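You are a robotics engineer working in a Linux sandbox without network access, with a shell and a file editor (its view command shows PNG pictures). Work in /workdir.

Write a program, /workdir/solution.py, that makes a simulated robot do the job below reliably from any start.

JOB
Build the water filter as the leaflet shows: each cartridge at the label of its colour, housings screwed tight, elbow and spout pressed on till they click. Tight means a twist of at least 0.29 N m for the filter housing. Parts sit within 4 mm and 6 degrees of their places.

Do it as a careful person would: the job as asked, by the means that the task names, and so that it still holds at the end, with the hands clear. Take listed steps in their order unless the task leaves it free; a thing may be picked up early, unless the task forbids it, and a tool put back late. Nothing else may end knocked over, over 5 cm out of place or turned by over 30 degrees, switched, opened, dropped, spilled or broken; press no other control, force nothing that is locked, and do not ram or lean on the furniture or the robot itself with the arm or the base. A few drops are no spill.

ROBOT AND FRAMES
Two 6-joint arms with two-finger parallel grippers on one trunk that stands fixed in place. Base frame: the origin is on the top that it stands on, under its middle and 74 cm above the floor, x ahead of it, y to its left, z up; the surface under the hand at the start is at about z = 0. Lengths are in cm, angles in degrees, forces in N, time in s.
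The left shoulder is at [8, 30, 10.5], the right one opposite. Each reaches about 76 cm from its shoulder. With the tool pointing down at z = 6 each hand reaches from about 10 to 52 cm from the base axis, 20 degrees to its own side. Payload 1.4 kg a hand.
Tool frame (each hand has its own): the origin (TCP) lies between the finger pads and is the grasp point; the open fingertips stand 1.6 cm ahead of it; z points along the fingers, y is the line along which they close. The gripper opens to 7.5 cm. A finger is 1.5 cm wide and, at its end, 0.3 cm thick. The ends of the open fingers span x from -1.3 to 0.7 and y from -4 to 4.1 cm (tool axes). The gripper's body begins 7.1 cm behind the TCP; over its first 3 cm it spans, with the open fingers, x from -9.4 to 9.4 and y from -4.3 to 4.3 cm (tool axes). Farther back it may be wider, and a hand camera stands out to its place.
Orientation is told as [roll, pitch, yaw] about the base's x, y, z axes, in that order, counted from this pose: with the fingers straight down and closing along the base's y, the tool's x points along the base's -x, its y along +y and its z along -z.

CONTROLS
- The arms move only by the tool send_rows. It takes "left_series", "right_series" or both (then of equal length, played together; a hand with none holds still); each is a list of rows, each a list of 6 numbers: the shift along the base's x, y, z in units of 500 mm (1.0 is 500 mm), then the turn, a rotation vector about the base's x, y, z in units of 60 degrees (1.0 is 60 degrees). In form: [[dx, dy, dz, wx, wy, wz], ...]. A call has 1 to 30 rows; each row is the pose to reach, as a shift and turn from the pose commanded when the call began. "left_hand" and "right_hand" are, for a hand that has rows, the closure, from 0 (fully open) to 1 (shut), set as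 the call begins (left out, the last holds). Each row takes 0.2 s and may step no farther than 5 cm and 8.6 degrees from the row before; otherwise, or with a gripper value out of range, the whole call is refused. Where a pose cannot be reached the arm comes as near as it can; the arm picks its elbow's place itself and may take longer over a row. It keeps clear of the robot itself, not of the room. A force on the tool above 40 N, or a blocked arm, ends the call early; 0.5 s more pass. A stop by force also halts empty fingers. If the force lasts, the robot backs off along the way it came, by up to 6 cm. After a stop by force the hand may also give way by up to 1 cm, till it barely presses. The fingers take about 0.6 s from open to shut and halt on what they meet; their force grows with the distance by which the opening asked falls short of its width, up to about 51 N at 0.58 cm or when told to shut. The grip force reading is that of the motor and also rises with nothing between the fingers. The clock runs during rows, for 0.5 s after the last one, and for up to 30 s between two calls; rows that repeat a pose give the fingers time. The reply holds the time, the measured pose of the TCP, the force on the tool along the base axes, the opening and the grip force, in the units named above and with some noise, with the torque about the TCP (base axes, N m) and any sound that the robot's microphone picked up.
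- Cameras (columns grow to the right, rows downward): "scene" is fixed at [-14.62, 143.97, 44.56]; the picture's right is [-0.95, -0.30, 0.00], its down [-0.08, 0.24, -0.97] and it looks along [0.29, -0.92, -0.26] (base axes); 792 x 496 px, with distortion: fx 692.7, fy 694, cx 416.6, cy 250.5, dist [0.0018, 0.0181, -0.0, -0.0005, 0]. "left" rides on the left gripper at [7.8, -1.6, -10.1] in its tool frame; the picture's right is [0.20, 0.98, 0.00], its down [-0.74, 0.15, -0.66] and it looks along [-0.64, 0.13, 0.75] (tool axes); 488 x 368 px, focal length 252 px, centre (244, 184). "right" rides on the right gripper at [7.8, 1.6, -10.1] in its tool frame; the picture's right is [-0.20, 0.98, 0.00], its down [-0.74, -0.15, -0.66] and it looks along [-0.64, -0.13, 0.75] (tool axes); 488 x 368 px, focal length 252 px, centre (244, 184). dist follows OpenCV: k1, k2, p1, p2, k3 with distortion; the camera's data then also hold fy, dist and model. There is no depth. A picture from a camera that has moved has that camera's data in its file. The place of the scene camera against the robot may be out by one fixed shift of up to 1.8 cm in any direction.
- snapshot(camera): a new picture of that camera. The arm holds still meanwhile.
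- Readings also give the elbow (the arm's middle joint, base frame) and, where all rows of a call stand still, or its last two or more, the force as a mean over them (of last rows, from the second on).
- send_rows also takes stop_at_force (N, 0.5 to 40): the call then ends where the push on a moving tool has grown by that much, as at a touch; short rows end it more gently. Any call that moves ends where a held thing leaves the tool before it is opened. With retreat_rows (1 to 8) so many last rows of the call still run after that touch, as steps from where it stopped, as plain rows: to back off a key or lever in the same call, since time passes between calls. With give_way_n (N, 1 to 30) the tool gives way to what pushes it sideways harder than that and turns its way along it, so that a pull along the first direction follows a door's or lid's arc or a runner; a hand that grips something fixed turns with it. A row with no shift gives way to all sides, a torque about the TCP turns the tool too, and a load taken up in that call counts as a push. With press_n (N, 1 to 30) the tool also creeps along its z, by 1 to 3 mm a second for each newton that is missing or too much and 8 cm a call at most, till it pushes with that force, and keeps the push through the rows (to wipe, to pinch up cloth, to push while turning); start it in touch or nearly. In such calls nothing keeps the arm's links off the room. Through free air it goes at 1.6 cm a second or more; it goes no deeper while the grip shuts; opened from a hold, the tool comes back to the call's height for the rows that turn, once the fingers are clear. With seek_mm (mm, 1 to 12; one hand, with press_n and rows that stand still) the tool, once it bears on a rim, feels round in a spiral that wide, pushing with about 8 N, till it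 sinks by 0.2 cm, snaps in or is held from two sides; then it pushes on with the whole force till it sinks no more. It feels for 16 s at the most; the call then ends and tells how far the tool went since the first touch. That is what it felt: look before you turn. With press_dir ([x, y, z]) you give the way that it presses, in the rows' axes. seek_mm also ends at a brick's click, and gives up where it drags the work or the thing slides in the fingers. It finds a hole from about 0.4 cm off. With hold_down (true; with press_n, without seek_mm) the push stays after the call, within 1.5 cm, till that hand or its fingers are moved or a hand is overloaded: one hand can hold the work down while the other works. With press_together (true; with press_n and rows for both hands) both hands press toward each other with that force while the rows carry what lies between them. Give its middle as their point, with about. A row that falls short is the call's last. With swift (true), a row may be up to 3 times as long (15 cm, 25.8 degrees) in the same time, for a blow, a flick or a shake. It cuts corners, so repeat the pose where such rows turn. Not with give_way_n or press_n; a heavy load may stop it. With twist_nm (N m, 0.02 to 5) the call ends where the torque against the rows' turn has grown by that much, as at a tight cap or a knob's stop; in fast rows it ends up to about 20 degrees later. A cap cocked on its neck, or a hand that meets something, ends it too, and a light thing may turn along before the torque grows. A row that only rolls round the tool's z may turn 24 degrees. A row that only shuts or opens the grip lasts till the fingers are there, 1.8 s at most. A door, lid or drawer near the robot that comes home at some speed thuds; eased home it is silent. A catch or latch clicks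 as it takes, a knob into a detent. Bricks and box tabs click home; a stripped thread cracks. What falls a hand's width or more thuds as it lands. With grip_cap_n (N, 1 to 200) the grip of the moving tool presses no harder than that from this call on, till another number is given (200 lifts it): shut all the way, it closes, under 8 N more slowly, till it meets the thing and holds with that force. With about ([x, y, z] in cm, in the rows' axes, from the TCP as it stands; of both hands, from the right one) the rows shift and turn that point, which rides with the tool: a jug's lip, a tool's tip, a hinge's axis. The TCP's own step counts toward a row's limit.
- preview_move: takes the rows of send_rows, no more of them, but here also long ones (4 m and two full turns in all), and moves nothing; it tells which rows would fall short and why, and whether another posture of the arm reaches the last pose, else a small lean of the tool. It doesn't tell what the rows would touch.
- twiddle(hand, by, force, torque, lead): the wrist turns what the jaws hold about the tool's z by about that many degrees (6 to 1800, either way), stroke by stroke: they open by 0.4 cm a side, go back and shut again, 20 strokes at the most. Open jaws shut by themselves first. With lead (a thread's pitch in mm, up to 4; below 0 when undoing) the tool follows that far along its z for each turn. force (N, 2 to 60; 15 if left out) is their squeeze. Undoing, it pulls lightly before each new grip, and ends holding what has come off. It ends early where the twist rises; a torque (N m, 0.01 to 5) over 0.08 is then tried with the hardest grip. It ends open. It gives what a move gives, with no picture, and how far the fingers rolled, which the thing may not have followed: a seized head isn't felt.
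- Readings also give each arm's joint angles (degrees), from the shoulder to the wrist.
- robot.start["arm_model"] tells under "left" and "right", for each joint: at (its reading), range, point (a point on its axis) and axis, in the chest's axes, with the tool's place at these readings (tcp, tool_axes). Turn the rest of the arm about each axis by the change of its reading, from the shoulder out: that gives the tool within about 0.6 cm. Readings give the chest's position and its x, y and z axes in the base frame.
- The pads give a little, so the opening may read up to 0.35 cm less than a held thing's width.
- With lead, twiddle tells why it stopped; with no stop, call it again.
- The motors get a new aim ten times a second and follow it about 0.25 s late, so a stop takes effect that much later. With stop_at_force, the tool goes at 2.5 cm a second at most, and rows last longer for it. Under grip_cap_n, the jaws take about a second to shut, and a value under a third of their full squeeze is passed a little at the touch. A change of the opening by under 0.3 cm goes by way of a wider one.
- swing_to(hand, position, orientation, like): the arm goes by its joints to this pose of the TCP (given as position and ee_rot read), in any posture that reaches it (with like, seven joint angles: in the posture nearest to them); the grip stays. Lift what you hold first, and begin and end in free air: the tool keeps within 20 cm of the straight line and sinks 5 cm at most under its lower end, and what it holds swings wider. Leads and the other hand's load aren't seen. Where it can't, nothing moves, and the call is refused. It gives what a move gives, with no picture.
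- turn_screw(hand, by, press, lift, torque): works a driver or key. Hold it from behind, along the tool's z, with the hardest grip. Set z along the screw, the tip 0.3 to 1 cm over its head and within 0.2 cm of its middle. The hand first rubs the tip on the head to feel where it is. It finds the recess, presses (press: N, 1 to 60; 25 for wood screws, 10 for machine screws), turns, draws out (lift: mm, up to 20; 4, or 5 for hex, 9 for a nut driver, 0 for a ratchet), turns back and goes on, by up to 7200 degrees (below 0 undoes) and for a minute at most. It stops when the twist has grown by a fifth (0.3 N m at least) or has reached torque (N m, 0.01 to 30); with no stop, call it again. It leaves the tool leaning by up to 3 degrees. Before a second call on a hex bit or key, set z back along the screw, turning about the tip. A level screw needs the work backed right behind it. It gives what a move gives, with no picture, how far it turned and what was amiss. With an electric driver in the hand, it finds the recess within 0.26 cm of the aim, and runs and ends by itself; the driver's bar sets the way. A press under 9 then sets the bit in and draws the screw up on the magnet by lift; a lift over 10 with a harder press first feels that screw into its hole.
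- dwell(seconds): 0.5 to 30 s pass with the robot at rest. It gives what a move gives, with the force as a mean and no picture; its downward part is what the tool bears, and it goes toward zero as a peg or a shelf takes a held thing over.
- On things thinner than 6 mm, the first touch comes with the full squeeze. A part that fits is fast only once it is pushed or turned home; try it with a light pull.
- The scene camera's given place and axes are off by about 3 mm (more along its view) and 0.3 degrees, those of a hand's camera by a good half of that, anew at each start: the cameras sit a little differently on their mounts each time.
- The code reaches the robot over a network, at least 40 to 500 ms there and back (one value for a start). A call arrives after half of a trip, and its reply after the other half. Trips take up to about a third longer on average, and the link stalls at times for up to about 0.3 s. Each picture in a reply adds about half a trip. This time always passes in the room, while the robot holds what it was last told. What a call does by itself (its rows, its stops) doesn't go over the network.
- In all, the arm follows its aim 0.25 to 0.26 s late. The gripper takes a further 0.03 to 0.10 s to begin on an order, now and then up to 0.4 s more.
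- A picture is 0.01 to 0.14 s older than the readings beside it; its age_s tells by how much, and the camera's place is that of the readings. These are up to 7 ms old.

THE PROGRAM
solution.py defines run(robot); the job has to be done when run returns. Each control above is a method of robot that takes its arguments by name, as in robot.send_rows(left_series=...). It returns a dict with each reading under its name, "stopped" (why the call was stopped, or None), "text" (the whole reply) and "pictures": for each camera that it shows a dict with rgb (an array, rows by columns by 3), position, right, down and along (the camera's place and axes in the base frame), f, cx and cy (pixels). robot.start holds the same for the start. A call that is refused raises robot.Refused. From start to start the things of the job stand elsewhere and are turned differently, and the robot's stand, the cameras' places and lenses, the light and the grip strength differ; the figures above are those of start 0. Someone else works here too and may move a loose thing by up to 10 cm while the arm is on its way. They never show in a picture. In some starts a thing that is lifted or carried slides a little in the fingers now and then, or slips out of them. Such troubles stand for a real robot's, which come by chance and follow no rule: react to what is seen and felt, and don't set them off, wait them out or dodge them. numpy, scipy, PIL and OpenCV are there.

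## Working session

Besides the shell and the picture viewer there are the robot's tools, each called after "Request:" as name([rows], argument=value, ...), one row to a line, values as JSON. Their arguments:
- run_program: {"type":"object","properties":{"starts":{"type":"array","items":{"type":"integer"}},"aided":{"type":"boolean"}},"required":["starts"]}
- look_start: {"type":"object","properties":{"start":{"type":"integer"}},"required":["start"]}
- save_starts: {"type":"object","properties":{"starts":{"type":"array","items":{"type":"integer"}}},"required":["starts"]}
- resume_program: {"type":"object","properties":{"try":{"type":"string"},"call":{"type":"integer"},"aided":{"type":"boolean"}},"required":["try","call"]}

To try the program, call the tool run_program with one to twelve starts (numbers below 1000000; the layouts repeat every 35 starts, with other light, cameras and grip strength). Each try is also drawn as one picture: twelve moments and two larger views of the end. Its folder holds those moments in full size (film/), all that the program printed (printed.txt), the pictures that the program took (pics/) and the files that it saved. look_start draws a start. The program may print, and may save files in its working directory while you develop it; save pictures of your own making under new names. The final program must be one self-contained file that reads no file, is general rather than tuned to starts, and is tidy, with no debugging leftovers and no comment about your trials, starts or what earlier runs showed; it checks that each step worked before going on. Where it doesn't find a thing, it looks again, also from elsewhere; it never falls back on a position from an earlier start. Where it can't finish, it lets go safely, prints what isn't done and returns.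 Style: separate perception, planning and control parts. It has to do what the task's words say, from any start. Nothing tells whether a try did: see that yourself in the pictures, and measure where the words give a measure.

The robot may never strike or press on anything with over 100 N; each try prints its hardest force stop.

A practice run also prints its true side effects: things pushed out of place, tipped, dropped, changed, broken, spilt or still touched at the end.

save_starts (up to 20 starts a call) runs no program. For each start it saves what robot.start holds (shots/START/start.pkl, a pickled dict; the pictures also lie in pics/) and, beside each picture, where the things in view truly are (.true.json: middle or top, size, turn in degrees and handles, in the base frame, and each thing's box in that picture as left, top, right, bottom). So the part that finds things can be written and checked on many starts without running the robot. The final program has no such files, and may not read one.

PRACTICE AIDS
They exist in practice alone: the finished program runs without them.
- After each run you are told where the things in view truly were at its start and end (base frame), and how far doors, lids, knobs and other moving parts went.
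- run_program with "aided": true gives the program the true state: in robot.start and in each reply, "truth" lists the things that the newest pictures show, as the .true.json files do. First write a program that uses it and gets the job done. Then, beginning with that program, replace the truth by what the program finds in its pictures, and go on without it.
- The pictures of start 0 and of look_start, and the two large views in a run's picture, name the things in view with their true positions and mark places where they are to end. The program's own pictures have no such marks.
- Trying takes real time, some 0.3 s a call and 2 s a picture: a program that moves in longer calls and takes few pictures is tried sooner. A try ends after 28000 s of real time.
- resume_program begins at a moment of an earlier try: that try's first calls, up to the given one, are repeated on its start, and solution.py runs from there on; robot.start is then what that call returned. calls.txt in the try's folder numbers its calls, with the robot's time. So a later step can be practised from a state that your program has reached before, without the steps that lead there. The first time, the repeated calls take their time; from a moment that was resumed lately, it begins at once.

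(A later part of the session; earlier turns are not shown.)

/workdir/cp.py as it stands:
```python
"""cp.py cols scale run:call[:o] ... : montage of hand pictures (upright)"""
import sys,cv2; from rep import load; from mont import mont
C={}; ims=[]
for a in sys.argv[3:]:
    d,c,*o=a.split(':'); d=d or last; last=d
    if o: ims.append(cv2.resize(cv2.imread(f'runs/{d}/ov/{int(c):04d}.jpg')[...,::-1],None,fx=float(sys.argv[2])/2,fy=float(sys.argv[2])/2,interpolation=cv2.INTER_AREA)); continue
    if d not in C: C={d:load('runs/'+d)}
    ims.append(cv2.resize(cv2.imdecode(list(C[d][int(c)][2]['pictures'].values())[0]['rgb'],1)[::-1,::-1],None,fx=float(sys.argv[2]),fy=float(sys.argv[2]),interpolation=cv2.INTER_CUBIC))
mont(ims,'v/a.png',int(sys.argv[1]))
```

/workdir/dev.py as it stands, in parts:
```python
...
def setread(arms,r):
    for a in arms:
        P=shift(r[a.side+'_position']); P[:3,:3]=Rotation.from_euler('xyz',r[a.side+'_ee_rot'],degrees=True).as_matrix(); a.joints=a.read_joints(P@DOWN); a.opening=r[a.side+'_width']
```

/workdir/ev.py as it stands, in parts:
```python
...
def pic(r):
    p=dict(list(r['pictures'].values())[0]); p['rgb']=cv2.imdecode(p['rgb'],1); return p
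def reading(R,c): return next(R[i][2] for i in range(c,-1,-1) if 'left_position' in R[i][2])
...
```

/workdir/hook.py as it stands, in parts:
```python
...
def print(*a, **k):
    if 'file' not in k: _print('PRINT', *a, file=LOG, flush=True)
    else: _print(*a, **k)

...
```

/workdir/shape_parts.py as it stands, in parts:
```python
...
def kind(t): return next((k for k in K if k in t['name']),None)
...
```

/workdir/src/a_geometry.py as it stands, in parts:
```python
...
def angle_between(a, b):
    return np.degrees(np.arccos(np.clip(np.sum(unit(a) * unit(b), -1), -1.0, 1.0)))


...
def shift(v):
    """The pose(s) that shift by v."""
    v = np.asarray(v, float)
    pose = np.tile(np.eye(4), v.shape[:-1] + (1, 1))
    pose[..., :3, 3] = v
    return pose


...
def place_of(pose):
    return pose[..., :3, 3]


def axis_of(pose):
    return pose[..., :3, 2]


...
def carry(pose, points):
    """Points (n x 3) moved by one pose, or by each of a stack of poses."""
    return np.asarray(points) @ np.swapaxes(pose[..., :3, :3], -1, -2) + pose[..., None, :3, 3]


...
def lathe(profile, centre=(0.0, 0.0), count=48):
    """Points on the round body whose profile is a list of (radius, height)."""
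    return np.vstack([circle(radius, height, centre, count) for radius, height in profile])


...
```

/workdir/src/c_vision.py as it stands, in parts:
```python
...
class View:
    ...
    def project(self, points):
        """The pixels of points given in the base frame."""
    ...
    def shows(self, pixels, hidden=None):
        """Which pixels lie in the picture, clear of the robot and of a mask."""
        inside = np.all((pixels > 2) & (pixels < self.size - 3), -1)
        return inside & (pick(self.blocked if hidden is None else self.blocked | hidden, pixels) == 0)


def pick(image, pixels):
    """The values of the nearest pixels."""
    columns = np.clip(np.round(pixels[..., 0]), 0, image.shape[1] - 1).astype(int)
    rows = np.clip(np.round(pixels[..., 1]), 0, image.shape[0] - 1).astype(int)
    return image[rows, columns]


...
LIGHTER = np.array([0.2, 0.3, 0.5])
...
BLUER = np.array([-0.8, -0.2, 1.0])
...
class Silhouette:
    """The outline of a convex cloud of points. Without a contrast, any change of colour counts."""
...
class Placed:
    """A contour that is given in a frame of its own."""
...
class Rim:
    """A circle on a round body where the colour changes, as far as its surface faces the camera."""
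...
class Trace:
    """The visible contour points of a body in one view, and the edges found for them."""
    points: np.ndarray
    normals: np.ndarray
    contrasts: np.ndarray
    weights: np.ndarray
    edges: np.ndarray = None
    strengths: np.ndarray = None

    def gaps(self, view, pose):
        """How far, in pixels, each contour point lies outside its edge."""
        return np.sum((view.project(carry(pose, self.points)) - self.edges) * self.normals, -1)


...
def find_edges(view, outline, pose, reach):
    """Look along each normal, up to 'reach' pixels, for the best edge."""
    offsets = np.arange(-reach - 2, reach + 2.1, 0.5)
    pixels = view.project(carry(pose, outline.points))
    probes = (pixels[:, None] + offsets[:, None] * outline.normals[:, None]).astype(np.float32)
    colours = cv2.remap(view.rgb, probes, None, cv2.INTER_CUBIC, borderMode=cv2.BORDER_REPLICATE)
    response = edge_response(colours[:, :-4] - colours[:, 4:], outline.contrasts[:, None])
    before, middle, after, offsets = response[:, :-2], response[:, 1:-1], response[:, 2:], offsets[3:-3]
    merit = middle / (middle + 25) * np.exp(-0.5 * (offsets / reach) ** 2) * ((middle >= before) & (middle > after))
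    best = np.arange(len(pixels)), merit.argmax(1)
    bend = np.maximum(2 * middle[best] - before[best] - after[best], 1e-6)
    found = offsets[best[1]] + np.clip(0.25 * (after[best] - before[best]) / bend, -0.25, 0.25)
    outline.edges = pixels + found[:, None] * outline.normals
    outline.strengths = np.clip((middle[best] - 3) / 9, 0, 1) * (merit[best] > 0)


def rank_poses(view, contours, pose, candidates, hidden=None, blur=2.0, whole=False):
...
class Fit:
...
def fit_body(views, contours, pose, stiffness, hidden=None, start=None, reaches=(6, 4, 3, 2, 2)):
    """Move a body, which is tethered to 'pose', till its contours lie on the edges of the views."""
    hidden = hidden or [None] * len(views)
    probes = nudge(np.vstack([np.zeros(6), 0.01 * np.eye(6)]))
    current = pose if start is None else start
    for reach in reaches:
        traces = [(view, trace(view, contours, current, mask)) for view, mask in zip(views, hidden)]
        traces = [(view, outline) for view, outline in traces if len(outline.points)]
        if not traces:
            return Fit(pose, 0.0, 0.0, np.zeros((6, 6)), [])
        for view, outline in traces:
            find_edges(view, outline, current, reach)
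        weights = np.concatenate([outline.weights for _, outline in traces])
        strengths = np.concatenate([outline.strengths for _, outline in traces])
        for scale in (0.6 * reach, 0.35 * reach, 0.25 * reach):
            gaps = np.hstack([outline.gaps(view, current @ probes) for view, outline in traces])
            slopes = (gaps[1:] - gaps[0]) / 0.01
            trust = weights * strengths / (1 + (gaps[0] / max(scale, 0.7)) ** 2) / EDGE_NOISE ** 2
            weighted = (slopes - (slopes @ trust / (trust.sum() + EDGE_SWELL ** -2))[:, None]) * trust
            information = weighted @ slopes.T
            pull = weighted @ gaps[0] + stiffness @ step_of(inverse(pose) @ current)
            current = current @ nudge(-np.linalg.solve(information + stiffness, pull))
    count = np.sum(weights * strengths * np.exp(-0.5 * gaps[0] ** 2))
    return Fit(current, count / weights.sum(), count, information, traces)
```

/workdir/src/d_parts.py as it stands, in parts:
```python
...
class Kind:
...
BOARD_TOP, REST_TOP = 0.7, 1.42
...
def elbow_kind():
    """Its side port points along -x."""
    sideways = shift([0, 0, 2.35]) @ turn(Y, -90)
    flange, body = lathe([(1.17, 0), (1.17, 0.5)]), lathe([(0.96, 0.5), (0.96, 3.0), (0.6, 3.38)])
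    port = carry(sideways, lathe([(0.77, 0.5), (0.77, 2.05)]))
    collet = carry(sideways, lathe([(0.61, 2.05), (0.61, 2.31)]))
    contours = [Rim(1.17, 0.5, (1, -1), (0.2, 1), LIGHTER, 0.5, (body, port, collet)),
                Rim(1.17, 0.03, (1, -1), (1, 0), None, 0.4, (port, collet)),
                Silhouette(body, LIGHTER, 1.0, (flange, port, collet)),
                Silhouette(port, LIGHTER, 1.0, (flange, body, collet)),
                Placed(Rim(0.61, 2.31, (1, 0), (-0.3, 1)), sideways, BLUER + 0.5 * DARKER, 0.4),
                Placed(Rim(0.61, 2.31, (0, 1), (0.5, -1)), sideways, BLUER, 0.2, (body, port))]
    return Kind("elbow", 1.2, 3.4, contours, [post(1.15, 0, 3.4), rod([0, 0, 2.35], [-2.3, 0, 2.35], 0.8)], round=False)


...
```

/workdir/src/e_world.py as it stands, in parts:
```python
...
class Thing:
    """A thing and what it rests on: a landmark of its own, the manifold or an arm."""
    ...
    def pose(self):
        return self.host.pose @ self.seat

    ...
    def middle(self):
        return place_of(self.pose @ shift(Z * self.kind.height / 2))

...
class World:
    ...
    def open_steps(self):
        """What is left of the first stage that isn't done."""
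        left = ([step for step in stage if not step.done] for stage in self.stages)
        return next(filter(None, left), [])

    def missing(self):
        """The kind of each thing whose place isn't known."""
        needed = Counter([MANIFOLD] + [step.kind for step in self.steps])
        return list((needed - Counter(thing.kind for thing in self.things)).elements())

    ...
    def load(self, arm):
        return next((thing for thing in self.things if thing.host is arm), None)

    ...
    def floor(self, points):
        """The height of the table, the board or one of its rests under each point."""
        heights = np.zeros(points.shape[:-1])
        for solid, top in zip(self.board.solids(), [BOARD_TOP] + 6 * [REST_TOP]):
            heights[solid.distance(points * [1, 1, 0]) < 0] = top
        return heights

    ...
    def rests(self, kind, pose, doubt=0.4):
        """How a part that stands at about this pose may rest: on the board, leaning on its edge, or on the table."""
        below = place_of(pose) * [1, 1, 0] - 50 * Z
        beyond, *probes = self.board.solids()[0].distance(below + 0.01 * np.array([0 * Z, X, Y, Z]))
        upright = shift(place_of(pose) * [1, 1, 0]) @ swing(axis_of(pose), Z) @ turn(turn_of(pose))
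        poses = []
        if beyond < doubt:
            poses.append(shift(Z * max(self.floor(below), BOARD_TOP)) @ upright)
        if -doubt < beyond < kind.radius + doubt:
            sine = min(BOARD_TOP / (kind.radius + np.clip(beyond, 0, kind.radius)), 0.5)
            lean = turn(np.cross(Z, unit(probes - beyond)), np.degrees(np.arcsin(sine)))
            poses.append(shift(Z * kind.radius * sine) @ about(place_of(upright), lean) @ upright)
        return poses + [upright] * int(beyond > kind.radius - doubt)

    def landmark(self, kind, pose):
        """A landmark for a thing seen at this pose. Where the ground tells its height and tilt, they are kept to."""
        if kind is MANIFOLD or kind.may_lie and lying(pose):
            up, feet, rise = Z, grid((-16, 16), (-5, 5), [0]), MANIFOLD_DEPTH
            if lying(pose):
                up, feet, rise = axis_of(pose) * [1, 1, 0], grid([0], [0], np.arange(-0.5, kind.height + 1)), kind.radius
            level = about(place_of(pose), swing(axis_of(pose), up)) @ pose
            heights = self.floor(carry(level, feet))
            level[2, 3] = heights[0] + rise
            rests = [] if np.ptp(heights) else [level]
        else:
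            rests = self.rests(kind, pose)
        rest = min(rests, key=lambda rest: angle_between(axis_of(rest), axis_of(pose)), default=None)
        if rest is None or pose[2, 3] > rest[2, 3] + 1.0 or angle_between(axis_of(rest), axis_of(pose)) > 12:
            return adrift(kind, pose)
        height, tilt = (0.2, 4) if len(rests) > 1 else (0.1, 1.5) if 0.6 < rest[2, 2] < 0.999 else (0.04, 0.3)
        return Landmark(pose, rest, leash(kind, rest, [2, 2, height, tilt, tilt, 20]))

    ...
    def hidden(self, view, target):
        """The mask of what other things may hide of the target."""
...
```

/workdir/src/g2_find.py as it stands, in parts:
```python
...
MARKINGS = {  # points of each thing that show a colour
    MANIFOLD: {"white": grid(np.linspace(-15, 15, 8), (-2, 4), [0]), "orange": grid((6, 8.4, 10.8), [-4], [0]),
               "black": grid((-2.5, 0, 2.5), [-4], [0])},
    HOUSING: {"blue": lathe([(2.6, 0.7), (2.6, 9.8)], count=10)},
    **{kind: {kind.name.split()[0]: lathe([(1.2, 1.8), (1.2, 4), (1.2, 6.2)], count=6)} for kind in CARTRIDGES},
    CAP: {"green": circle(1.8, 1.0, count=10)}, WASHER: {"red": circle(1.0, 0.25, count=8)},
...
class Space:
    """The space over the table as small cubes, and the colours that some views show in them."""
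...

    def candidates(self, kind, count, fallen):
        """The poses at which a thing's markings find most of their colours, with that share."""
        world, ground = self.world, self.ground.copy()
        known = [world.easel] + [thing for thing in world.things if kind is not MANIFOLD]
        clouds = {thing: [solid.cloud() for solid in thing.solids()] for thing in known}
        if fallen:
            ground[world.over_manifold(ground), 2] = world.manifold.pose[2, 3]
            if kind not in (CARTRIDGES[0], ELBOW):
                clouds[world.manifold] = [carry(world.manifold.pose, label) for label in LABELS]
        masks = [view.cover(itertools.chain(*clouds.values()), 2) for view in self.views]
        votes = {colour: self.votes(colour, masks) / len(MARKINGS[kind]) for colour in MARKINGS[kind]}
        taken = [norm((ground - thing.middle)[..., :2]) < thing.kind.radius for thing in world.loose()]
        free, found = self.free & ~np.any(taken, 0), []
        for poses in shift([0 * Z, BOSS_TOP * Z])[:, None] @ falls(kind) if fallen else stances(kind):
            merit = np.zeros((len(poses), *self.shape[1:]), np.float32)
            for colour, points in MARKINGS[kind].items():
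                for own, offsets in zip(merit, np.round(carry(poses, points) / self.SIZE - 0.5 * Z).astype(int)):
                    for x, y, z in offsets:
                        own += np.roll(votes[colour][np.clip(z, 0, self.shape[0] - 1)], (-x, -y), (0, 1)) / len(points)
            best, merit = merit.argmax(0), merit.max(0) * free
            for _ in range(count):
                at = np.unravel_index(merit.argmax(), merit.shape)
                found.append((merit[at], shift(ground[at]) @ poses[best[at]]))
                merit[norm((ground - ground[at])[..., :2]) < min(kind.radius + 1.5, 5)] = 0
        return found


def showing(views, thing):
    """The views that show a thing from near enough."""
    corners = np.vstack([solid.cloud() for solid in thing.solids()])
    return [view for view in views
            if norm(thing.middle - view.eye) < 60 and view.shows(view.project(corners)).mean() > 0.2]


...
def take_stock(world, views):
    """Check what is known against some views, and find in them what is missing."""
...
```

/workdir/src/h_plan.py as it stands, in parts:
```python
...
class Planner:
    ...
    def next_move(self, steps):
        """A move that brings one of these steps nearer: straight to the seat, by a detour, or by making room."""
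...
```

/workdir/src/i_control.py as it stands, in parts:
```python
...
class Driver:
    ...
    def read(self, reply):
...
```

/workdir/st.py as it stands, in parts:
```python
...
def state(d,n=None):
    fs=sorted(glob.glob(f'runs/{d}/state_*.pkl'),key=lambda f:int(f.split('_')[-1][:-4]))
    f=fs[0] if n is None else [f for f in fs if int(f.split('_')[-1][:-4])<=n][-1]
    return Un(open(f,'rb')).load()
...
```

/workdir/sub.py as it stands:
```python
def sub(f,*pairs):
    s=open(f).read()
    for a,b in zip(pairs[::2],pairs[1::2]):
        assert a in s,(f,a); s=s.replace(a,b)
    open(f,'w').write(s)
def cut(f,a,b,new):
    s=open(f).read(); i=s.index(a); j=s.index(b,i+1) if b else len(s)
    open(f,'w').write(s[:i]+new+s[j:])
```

View /workdir/v/a.png

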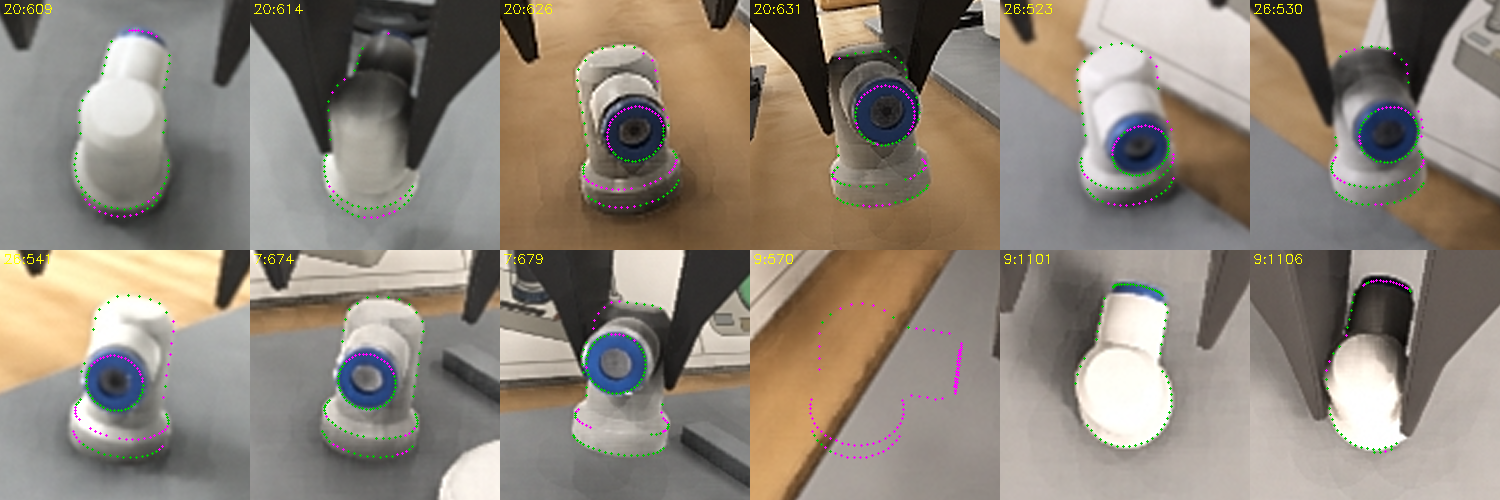

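```bash
cd /workdir; ./ll 015_start7 125 360 | grep "MOVE\|manifold" | cut -c1-150 | head -16; grep -B4 "manifold isn" runs/015_start7/log.txt | grep snap | head -2; grep -h "fit manifold" runs/015_*/log.txt | awk '{s=int($4*10)/10; n=($6<10?"<10":$6<25?"<25":$6<60?"<60":"60+"); c[n" "s]++} END{for(k in c) print k,c[k]}' | sort | tr '\n' ';'
```

```text
MOVE washer right tilt 10 cost 1.3 [ 45.07 -11.39 1.65] -> [33.6 4.43 5.66] station 1
 fit manifold sup 0.47 n 76 moved [ 0.1 -0.08 0.07] turn 0.5 tilt 0.4 err [ 0.16 -0.06 0.04] ttilt 0 [0.7,7.5]
PRINT Trying again: the manifold isnt where it was.
MOVE washer right tilt 10 cost 1.3 [ 44.91 -11.51 1.64] -> [33.57 4.42 5.66] station 1
 fit manifold sup 0.46 n 75 moved [ 0.12 -0.07 0.11] turn 0.7 tilt 0.5 err [ 0.17 -0.04 0.09] ttilt 0 [0.7,7.5]
PRINT Trying again: the manifold isnt where it was.
MOVE washer right tilt 10 cost 1.3 [ 44.99 -11.56 1.65] -> [33.58 4.4 5.66] station 1
 fit manifold sup 0.47 n 85 moved [ 0.11 -0.06 0.1 ] turn 0.6 tilt 0.5 err [ 0.18 -0.04 0.07] ttilt 0 [0.7,7.5]
PRINT Trying again: the manifold isnt where it was.
MOVE washer right tilt 10 cost 1.3 [ 44.93 -11.63 1.64] -> [33.58 4.39 5.66] station 1
 fit manifold sup 0.44 n 72 moved [ 0.07 -0.07 0.13] turn 0.4 tilt 0.3 err [ 0.15 -0.07 0.09] ttilt 0 [0.7,7.5]
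PRINT Trying again: the manifold isnt where it was.
MOVE washer right tilt 10 cost 1.3 [ 45. -11.56 1.64] -> [33.59 4.4 5.66] station 1
 fit manifold sup 0.45 n 82 moved [-0.07 -0.16 0.12] turn 0.4 tilt 0.2 err [ 0.01 -0.16 0.09] ttilt 0 [0.7,7.5]
PRINT Trying again: the manifold isnt where it was.
MOVE washer right tilt 10 cost 1.3 [ 44.86 -11.58 1.64] -> [33.59 4.4 5.66] station 1
#104 snap right
#129 snap right
60+ 0.4 6;60+ 0.5 3;60+ 0.6 2;60+ 0.7 5;60+ 0.8 52;60+ 0.9 167;<10 0 43;<10 0.8 2;<10 0.9 16;<10 1 1;<25 0.9 10;<60 0.8 6;<60 0.9 30;
```

```bash
cd /workdir; python cp.py 2 1.5 015_start7:104:o :104
```

```text
(no output)
```

View /workdir/v/a.png

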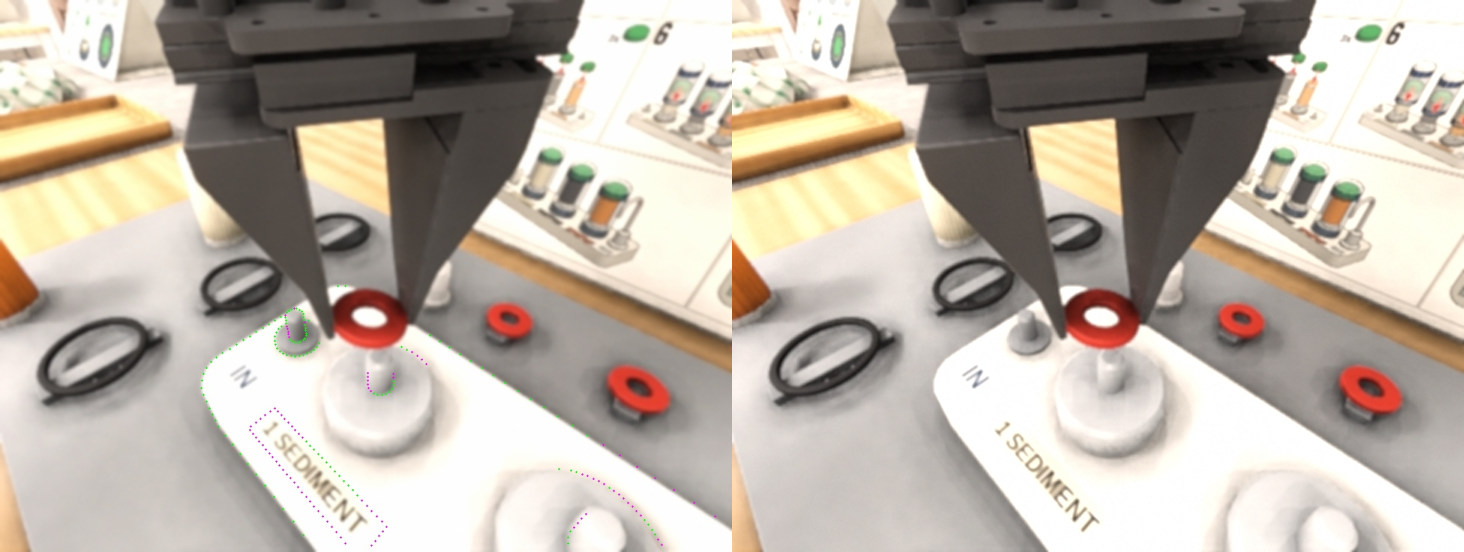

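```bash
cd /workdir; cat > q.py <<'EOF'
from sub import *
sub('src/c_vision.py','''    strengths: np.ndarray = None

''','''    strengths: np.ndarray = None
    glare: np.ndarray = None  # where the picture is too bright to show an edge

''','''    outline.strengths = np.clip((middle[best] - 3) / 9, 0, 1) * (merit[best] > 0)
''','''    outline.strengths = np.clip((middle[best] - 3) / 9, 0, 1) * (merit[best] > 0)
    outline.glare = pick(view.rgb, pixels).min(1) > 238
''','''    return Fit(current, count / weights.sum(), count, information, traces)''','''    excused = 0.8 * np.concatenate([outline.glare for _, outline in traces]) * (1 - strengths)
    return Fit(current, count / (weights @ (1 - excused)), count, information, traces)''')
cut('src/d_parts.py','''                Rim(1.17, 0.03''','''    return Kind("elbow"''','''                Rim(1.14, 0.05, (1, -1), (1, 0), None, 0.4, (port, collet)),
                Silhouette(body, LIGHTER, 1.0, (flange, port, collet)),
                Silhouette(port, LIGHTER, 1.0, (flange, body, collet)),
                Placed(Rim(0.61, 2.31, (1, 0), (-1, 0.4)), sideways, BLUER, 0.4),
                Placed(Rim(0.63, 2.05, (1, -1), (1, 0.15)), sideways, BLUER, 0.3, (body[96:],)),
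                Placed(Rim(0.61, 2.31, (0, 1), (0.5, -1)), sideways, BLUER, 0.2, (body, port))]
''')
sub('src/d_parts.py','''                Placed(Rim(0.63, 2.05, (1, -1), (1, 0.15)), sideways, BLUER, 0.3, (body[96:],)),
''','''                Placed(Rim(0.63, 2.05, (1, -1), (1, 0.4)), sideways, BLUER, 0.25),
''')
sub('src/e_world.py','''            poses.append(shift(Z * max(self.floor(below), BOARD_TOP)) @ upright)
''','''            heights = self.floor(below + lathe([(0.3, 0), (kind.radius / 2, 0)])).reshape(2, -1).clip(BOARD_TOP)
            poses += [shift(Z * height) @ upright for height in sorted({heights[0].min(), heights.max()})]
''','''        rest = min(rests, key=lambda rest: angle_between(axis_of(rest), axis_of(pose)), default=None)
''','''        rest = min(rests, default=None,
                   key=lambda rest: angle_between(axis_of(rest), axis_of(pose)) + 3 * abs(rest[2, 3] - pose[2, 3]))
''')
sub('src/g2_find.py','''    def candidates(self''','''    def colouring(self, thing):
        """The share of a thing's markings that show their colours."""
        shares = [0.0]
        for view, maps in zip(self.views, self.maps):
            for colour, points in MARKINGS[thing.kind].items() if showing([view], thing) else []:
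                pixels = view.project(carry(thing.pose, points))
                shares += list(pick(maps[colour], pixels[view.shows(pixels, self.world.hidden(view, thing))]) / 255)
        return np.mean(shares)

    def candidates(self''')
EOF
python q.py; python build.py truthlib.py hook.py; cat > tfall.py <<'EOF'
exec(open("ev.py").read().split("\nif __name__")[0])
_ex=examine; _fa=fit_all; _si=Space.__init__; sits_in=_sits
def si(self,*a):
    global SP; SP=self; _si(self,*a)
Space.__init__=si
def examine(w,v,k,p,f):
    r=_ex(w,v,k,p,f)
    if r.witnesses and r.support>.35: print('  ex',k.name[:5],int(f),place_of(r.pose),f'tilt {angle_between(axis_of(r.pose),Z):.0f} sup {r.support/k.clarity:.2f} n {r.count:.0f} w {r.witnesses} col {SP.colouring(Thing(k,r)):.2f}')
    return r
def fit_all(w,v,t,*a,**k):
    r=_fa(w,v,t,*a,**k)
    if t.host is w.manifold and r.count>15 and t.kind is w.open_steps()[0].kind: print('  seat',t.kind.name[:5],t in w.things,t.seat[0,3],f'sup {r.support:.2f} col {SP.colouring(t):.2f}')
    return r
for a in sys.argv[1:]:
    d,n0,cnt=a.split(':'); n0=int(n0)
    R=load('runs/'+d); B=state(d,n0); W=B.world; W.as_laid_out=False; V=[]
    print(a,[k.name for k in W.missing()],W.lost_at)
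    for c in range(n0+1,len(R)):
        if R[c][0]=='snapshot' and len(V)<int(cnt):
            setread(W.arms,reading(R,c)); V.append(W.view(pic(R[c][2]),W.arms[R[c][1]['camera']=='right']))
    t0=time.time(); old=list(W.things); take_stock(W,V); print(f' {time.time()-t0:.0f}s',[k.name for k in W.missing()],[(t.kind.name,t.middle,round(angle_between(axis_of(t.pose),Z))) for t in W.things if t not in old])
    W.uncharted=[]; m=B.planner.next_move(W.open_steps()); print(' move',m and (m.thing.middle,m.arm.side,round(m.cost,1),m.step and m.step.place))
EOF
for s in 0 13 16 21 28; do grep "ADVANCE\|no way" runs/015_start$s/log.txt | sed 's/.*call //; s/ cpu.*//; s/PRINT.*/NO/' | tr '\n' ' '; echo; done
```

```text
39 52 58 70 88 94 106 NO 136 NO 154 NO 173 NO 192 NO 211 NO NO 
41 90 102 125 131 143 163 184 204 230 250 NO 278 NO NO 
38 51 57 69 87 103 110 120 139 NO 164 NO 182 NO 201 NO NO 
39 53 59 71 77 89 113 134 153 175 205 NO 229 NO NO 
38 52 70 76 88 94 106 NO 131 NO 150 NO 168 181 203 
```

```bash
cd /workdir; python tfall.py 015_start0:52:3 015_start0:106:6 015_start13:250:6 015_start16:139:3 015_start21:205:3 015_start28:106:3 015_start28:131:8 014_start12:74:3 014_start3:139:3 | cut -c1-150
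```

```text
015_start0:52:3 ['seal'] [33.27 24.1   8.2 ]
  seat seal False -8.4 sup 0.64 col 0.00
 1s [] [('seal', array([33.48, 24.32,  4.15]), 0)]
 move (array([25.49, 39.43,  1.66]), 'left', np.float64(0.6), 'station 2')
015_start0:106:6 ['seal'] [30.56  7.5  10.74]
  seat seal True -8.4 sup 0.56 col 0.00
  seat seal True 0.0 sup 0.53 col 0.05
  seat seal False 8.4 sup 0.52 col 0.02
  ex seal 0 [43.9  39.25  1.38] tilt 0 sup 0.78 n 147 w 2 col 0.97
  ex seal 1 [44.   39.29  1.3 ] tilt 1 sup 0.79 n 149 w 2 col 0.96
 2s [] [('seal', array([44.  , 39.33,  1.66]), 0)]
 move (array([44.  , 39.33,  1.66]), 'left', np.float64(0.8), 'station 3')
015_start13:250:6 ['seal'] [14.75 -1.36  7.65]
  seat seal True -8.4 sup 0.87 col 0.90
  seat seal True 0.0 sup 0.56 col 0.05
  seat seal False 8.4 sup 0.58 col 0.07
  ex seal 0 [29.54 29.7   1.47] tilt 0 sup 0.81 n 192 w 3 col 0.98
 2s [] [('seal', array([29.55, 29.71,  1.67]), 0)]
 move (array([29.55, 29.71,  1.67]), 'left', np.float64(0.9), 'station 3')
015_start16:139:3 ['seal'] [28.55 -2.47  8.1 ]
  seat seal True -8.4 sup 0.58 col 0.00
  seat seal True 0.0 sup 0.66 col 0.00
  seat seal False 8.4 sup 0.71 col 0.00
  ex seal 1 [39.16 28.38  2.32] tilt 2 sup 0.64 n 123 w 2 col 0.69
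  ex seal 1 [34.28 -5.26  3.95] tilt 106 sup 0.70 n 81 w 2 col 0.78
  ex seal 0 [40.02 29.48  1.47] tilt 0 sup 0.43 n 83 w 1 col 0.85
  ex seal 1 [39.46 29.    1.98] tilt 8 sup 0.62 n 119 w 2 col 0.74
  ex seal 0 [30.23 29.55  1.43] tilt 0 sup 0.87 n 84 w 1 col 0.94
  ex seal 1 [30.19 29.44  1.56] tilt 1 sup 0.88 n 85 w 1 col 0.94
  ex seal 1 [30.1  29.2   1.82] tilt 1 sup 0.88 n 85 w 1 col 0.94
  ex seal 1 [32.03 -2.89  8.79] tilt 67 sup 0.37 n 65 w 1 col 0.28
 3s [] [('seal', array([33.99, -5.48,  3.9 ]), 106)]
 move None
015_start21:205:3 ['seal'] [31.54  2.72 10.96]
  seat seal True 0.0 sup 0.61 col 0.00
  seat seal True -8.4 sup 0.73 col 0.01
  seat seal False 8.4 sup 0.60 col 0.00
  ex seal 1 [34.87  8.48  2.77] tilt 67 sup 0.44 n 76 w 2 col 0.42
  ex seal 1 [34.26  9.59  4.16] tilt 67 sup 0.50 n 71 w 2 col 0.44
  ex seal 1 [34.78 12.71  2.91] tilt 67 sup 0.52 n 75 w 3 col 0.33
  ex seal 1 [35.24  0.97  2.06] tilt 68 sup 0.47 n 99 w 3 col 0.36
  ex seal 1 [21.24 34.48  1.52] tilt 21 sup 0.83 n 80 w 1 col 0.94
  ex seal 1 [21.26 34.42  1.74] tilt 4 sup 0.83 n 80 w 1 col 0.94
  ex seal 0 [21.24 34.48  1.44] tilt 0 sup 0.82 n 79 w 1 col 0.94
  ex seal 1 [34.88  0.99  2.94] tilt 68 sup 0.52 n 96 w 3 col 0.35
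  ex seal 1 [33.96 13.55  4.88] tilt 68 sup 0.57 n 70 w 3 col 0.31
  ex seal 0 [30.38 34.72  1.43] tilt 0 sup 0.81 n 47 w 1 col 0.91
  ex seal 1 [34.79  8.52  2.91] tilt 67 sup 0.45 n 76 w 2 col 0.43
  ex seal 1 [34.73 11.98  2.85] tilt 66 sup 0.52 n 72 w 3 col 0.43
  ex seal 1 [34.14  9.49  4.45] tilt 68 sup 0.47 n 70 w 2 col 0.43
  ex seal 1 [35.24  0.93  2.04] tilt 68 sup 0.46 n 103 w 3 col 0.35
  ex seal 1 [21.24 34.48  1.48] tilt 20 sup 0.83 n 80 w 1 col 0.94
  ex seal 1 [21.25 34.43  1.7 ] tilt 4 sup 0.83 n 79 w 1 col 0.94
  ex seal 0 [21.23 34.48  1.44] tilt 0 sup 0.82 n 78 w 1 col 0.94
  ex seal 1 [34.8   1.05  3.08] tilt 68 sup 0.50 n 97 w 3 col 0.35
  ex seal 1 [33.85 13.38  5.24] tilt 67 sup 0.43 n 63 w 3 col 0.29
  ex seal 0 [30.37 34.72  1.43] tilt 0 sup 0.81 n 47 w 1 col 0.91
  ex seal 0 [39.83 35.14  0.7 ] tilt 1 sup 0.78 n 37 w 1 col 0.89
 7s [] [('seal', array([34.92, 11.61,  2.94]), 66)]
 move None
015_start28:106:3 ['seal'] [36.63  7.42 10.6 ]
  seat seal True -8.4 sup 0.59 col 0.01
  seat seal True 0.0 sup 0.43 col 0.02
  seat seal False 8.4 sup 0.53 col 0.05
  ex seal 1 [39.64  7.95  5.08] tilt 101 sup 0.53 n 120 w 1 col 0.41
  ex seal 1 [39.79  9.09  3.25] tilt 79 sup 0.64 n 115 w 2 col 0.52
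  ex seal 1 [40.15 11.38  5.07] tilt 79 sup 0.51 n 114 w 1 col 0.41
  ex seal 1 [39.29 14.38  3.26] tilt 101 sup 0.60 n 108 w 1 col 0.52
  ex seal 1 [40.12  7.96  4.95] tilt 79 sup 0.53 n 119 w 1 col 0.41
  ex seal 1 [39.3   9.06  3.33] tilt 101 sup 0.63 n 114 w 2 col 0.53
  ex seal 1 [40.19 12.64  5.28] tilt 79 sup 0.51 n 119 w 1 col 0.42
  ex seal 1 [39.78 14.38  3.17] tilt 79 sup 0.60 n 108 w 1 col 0.52
  ex seal 1 [26.55 10.05  2.8 ] tilt 54 sup 0.39 n 99 w 1 col 0.49
  ex seal 1 [27.16 15.73  1.99] tilt 55 sup 0.51 n 72 w 1 col 0.64
 6s [] [('seal', array([39.54,  9.19,  3.29]), 101)]
 move None
015_start28:131:8 [] None
  seat seal True -8.4 sup 0.54 col 0.01
  seat seal True 0.0 sup 0.47 col 0.07
 3s [] []
 move None
014_start12:74:3 ['seal'] [ 33.65 -13.81   7.83]
  seat seal True -8.4 sup 0.85 col 0.85
  seat seal False 0.0 sup 0.65 col 0.75
  seat seal False 8.4 sup 0.49 col 0.08
  ex seal 1 [ 33.31 -13.93   5.19] tilt 19 sup 0.72 n 201 w 3 col 0.00
 2s [] [('seal', array([ 33.23, -13.94,   5.42]), 19)]
 move (array([ 33.23, -13.94,   5.42]), 'right', np.float64(0.6), 'station 2')
014_start3:139:3 ['seal'] [25.25 34.53  5.51]
  seat seal True -8.4 sup 0.87 col 0.84
  seat seal False 0.0 sup 0.87 col 0.80
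 1s [] [('seal', array([27.47, 11.32,  4.14]), 0)]
 move (array([44.31, 34.43,  1.66]), 'left', np.float64(0.6), 'station 3')
```

```bash
cd /workdir && wc -l src/*.py && cat src/i_control.py
```

```text
   185 src/a_geometry.py
   178 src/b_arm.py
    86 src/c2_atlas.py
   305 src/c_vision.py
   172 src/d_parts.py
   170 src/e_world.py
    72 src/f_detect.py
   252 src/g2_find.py
   144 src/g_track.py
   433 src/h_plan.py
   132 src/i_control.py
   338 src/j_task.py
  2467 total
from h_plan import *
# ======================================================================================
# Control
# ======================================================================================


class Driver:
    """Sends the arms along postures and keeps their readings."""

    FRICTION_LAG = np.array([0.18, 0.4, 0.42, 0.28, 0.28, 0.25])  # by how much each joint trails its command
    SCATTER = np.array([0.05, 0.05, 0.05, 0.2, 0.2, 0.2])  # how far from its aim the tool comes to rest by chance

    def __init__(self, robot, arms):
        self.robot = robot
        self.arms = arms
        self.reply = None
        self.sounds = []
        self.read(robot.start)
        for arm in arms:
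            arm.home = arm.joints
        self.command = {arm: arm.read_pose(arm.joints) for arm in arms}
        self.lag = {arm: np.zeros(6) for arm in arms}
        self.droop = {arm: np.zeros(6) for arm in arms}

    def listen(self, reply):
        self.sounds += [line for line in reply["text"].splitlines() if line.startswith("heard")]

    def heard(self, *words):
        return any(word in sound for word in words for sound in self.sounds)

    def read(self, reply):
        self.reply = reply
        self.listen(reply)
        for arm in self.arms:
            pose = shift(reply[f"{arm.side}_position"])
            pose[:3, :3] = Rotation.from_euler("xyz", reply[f"{arm.side}_ee_rot"], degrees=True).as_matrix()
            arm.joints = arm.read_joints(pose @ DOWN)
            arm.opening = reply[f"{arm.side}_width"]

    def picture(self, camera):
        reply = self.robot.snapshot(camera=camera)
        self.listen(reply)
        return reply["pictures"][camera]

    def torque(self, arm):
        return np.array(self.reply[f"{arm.side}_ft_torque"])

    def send(self, arm, poses, opening=None, **options):
        """One call that commands these poses. Tells why it stopped, or None."""
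        start = self.command[arm]
        rows = np.hstack([place_of(poses - start) / 50, turn_of(poses @ inverse(start)) / 60])
        options[f"{arm.side}_series"] = rows.round(6).tolist()
        if opening is not None:
            options[f"{arm.side}_hand"] = float(np.clip(1 - opening / FULL_OPENING, 0, 1))
        try:
            self.read(self.robot.send_rows(**options))
        except self.robot.Refused as refusal:
            raise Setback(f"a move was refused: {refusal}") from refusal
        self.command[arm] = poses[-1]
        if self.reply["stopped"] or "out of reach" in self.reply["text"]:
            self.command[arm] = arm.read_pose(arm.joints)
        return self.reply["stopped"]

    def send_joints(self, arm, joints, opening=None, **options):
        return self.send(arm, arm.read_pose(np.clip(joints, Arm.LOW - 1.7, Arm.HIGH + 1.7)), opening, **options)

    def stay(self, arm, opening=None, rows=3, **options):
        """Keep the arm where it is. Most of the lead that overcame its friction is taken back, or it would creep."""
        joints = arm.read_joints(self.command[arm]) - 0.6 * self.lag[arm]
        self.lag[arm] *= 0.4
        return self.send_joints(arm, [joints] * rows, opening, **options)

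    def lag_after(self, lag, change):
        full = self.FRICTION_LAG * np.sign(change)
        return full + (lag - full) * np.exp(-np.abs(change) / 0.15)

    def follow(self, arm, way, opening=None, pace=1.0, **options):
        """Go through postures, easing in and out, each joint commanded ahead by its lag and droop."""
        way = polyline(np.vstack([arm.joints, way]), 1.0)
        tools = arm.read_pose(way)
        effort = [norm(place_of(tools[1:] - tools[:-1])) / 4.0, np.abs(np.diff(way, axis=0)).max(1) / 8.0,
                  norm(turn_of(tools[1:] @ inverse(tools[:-1]))) / 7.0]
        effort = np.append(0, np.cumsum(np.max(effort, 0))) / pace
        count = int(effort[-1] + min(3.0, 2 + effort[-1]))
        speeds = np.minimum(3, np.minimum(np.arange(count) + 1, count - np.arange(count)))
        rows = np.column_stack([np.interp(np.cumsum(speeds) / speeds.sum() * effort[-1], effort, j) for j in way.T])
        for chunk in np.array_split(rows, (count + 27) // 28):
            commands = []
            for row, change in zip(chunk, np.diff(chunk, axis=0, prepend=[arm.joints])):
                self.lag[arm] = self.lag_after(self.lag[arm], change)
                commands.append(row + self.lag[arm] + self.droop[arm])
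            if self.send_joints(arm, commands, opening, **options):
                break
        return self.reply["stopped"]

    def travel(self, arm, way, opening=None, pace=1.0):
        """Follow postures through free air, and learn the arm's droop from where it comes to rest."""
        if self.follow(arm, way, opening, pace):
            raise Setback(f"the {arm.side} arm was {self.reply['stopped']}")
        if norm(place_of(arm.tool(way[-1]) - arm.pose)) > 2.5:
            raise Setback(f"the {arm.side} arm has met something")
        moved = arm.read_pose(arm.joints + np.eye(6))
        slopes = step_of(inverse(arm.read_pose(arm.joints)) @ moved) / self.SCATTER
        miss = np.linalg.solve(slopes @ slopes.T + 4 * np.eye(6), slopes @ slopes.T @ (way[-1] - arm.joints))
        self.droop[arm] = np.clip(self.droop[arm] + miss * np.clip(np.abs(miss).max() / 2, 0.25, 0.8), -2.5, 2.5)

    @staticmethod
    def line(arm, goal):
        """The postures on the straight way to a tool pose."""
        way = arm.reach(blend(arm.pose, goal, np.linspace(0.1, 1, 10)))
        if arm.slack(way).min() < -6:
            raise Setback("a pose is out of reach")
        return arm.within(way, 1.2)

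    def glide(self, arm, goal, opening=None, pace=0.5):
        self.travel(arm, self.line(arm, goal), opening, pace)

    def press(self, arm, goal, limit=15):
        """Go slowly toward a tool pose that may lie beyond a touch: the soft arm then presses."""
        return self.follow(arm, self.line(arm, goal), pace=0.3, stop_at_force=limit)

    def settle(self, arm, goal, tolerance, point=(0, 0, 0), tries=4):
        """Go to a tool pose, again and again till a point of the tool is within a tolerance; height counts half."""
        for _ in range(tries):
            if norm((carry(arm.pose, [point]) - carry(goal, [point]))[0] * [1, 1, 0.5]) < tolerance:
                break
            self.glide(arm, goal, pace=0.35)

    def wind(self, arm, way, **options):
        """Go on from the present command by the changes of posture along a way, a row for each."""
        commands = arm.read_joints(self.command[arm]) + way - arm.joints
        return any(self.send_joints(arm, chunk, **options) for chunk in np.array_split(commands, (len(way) + 29) // 30))
```

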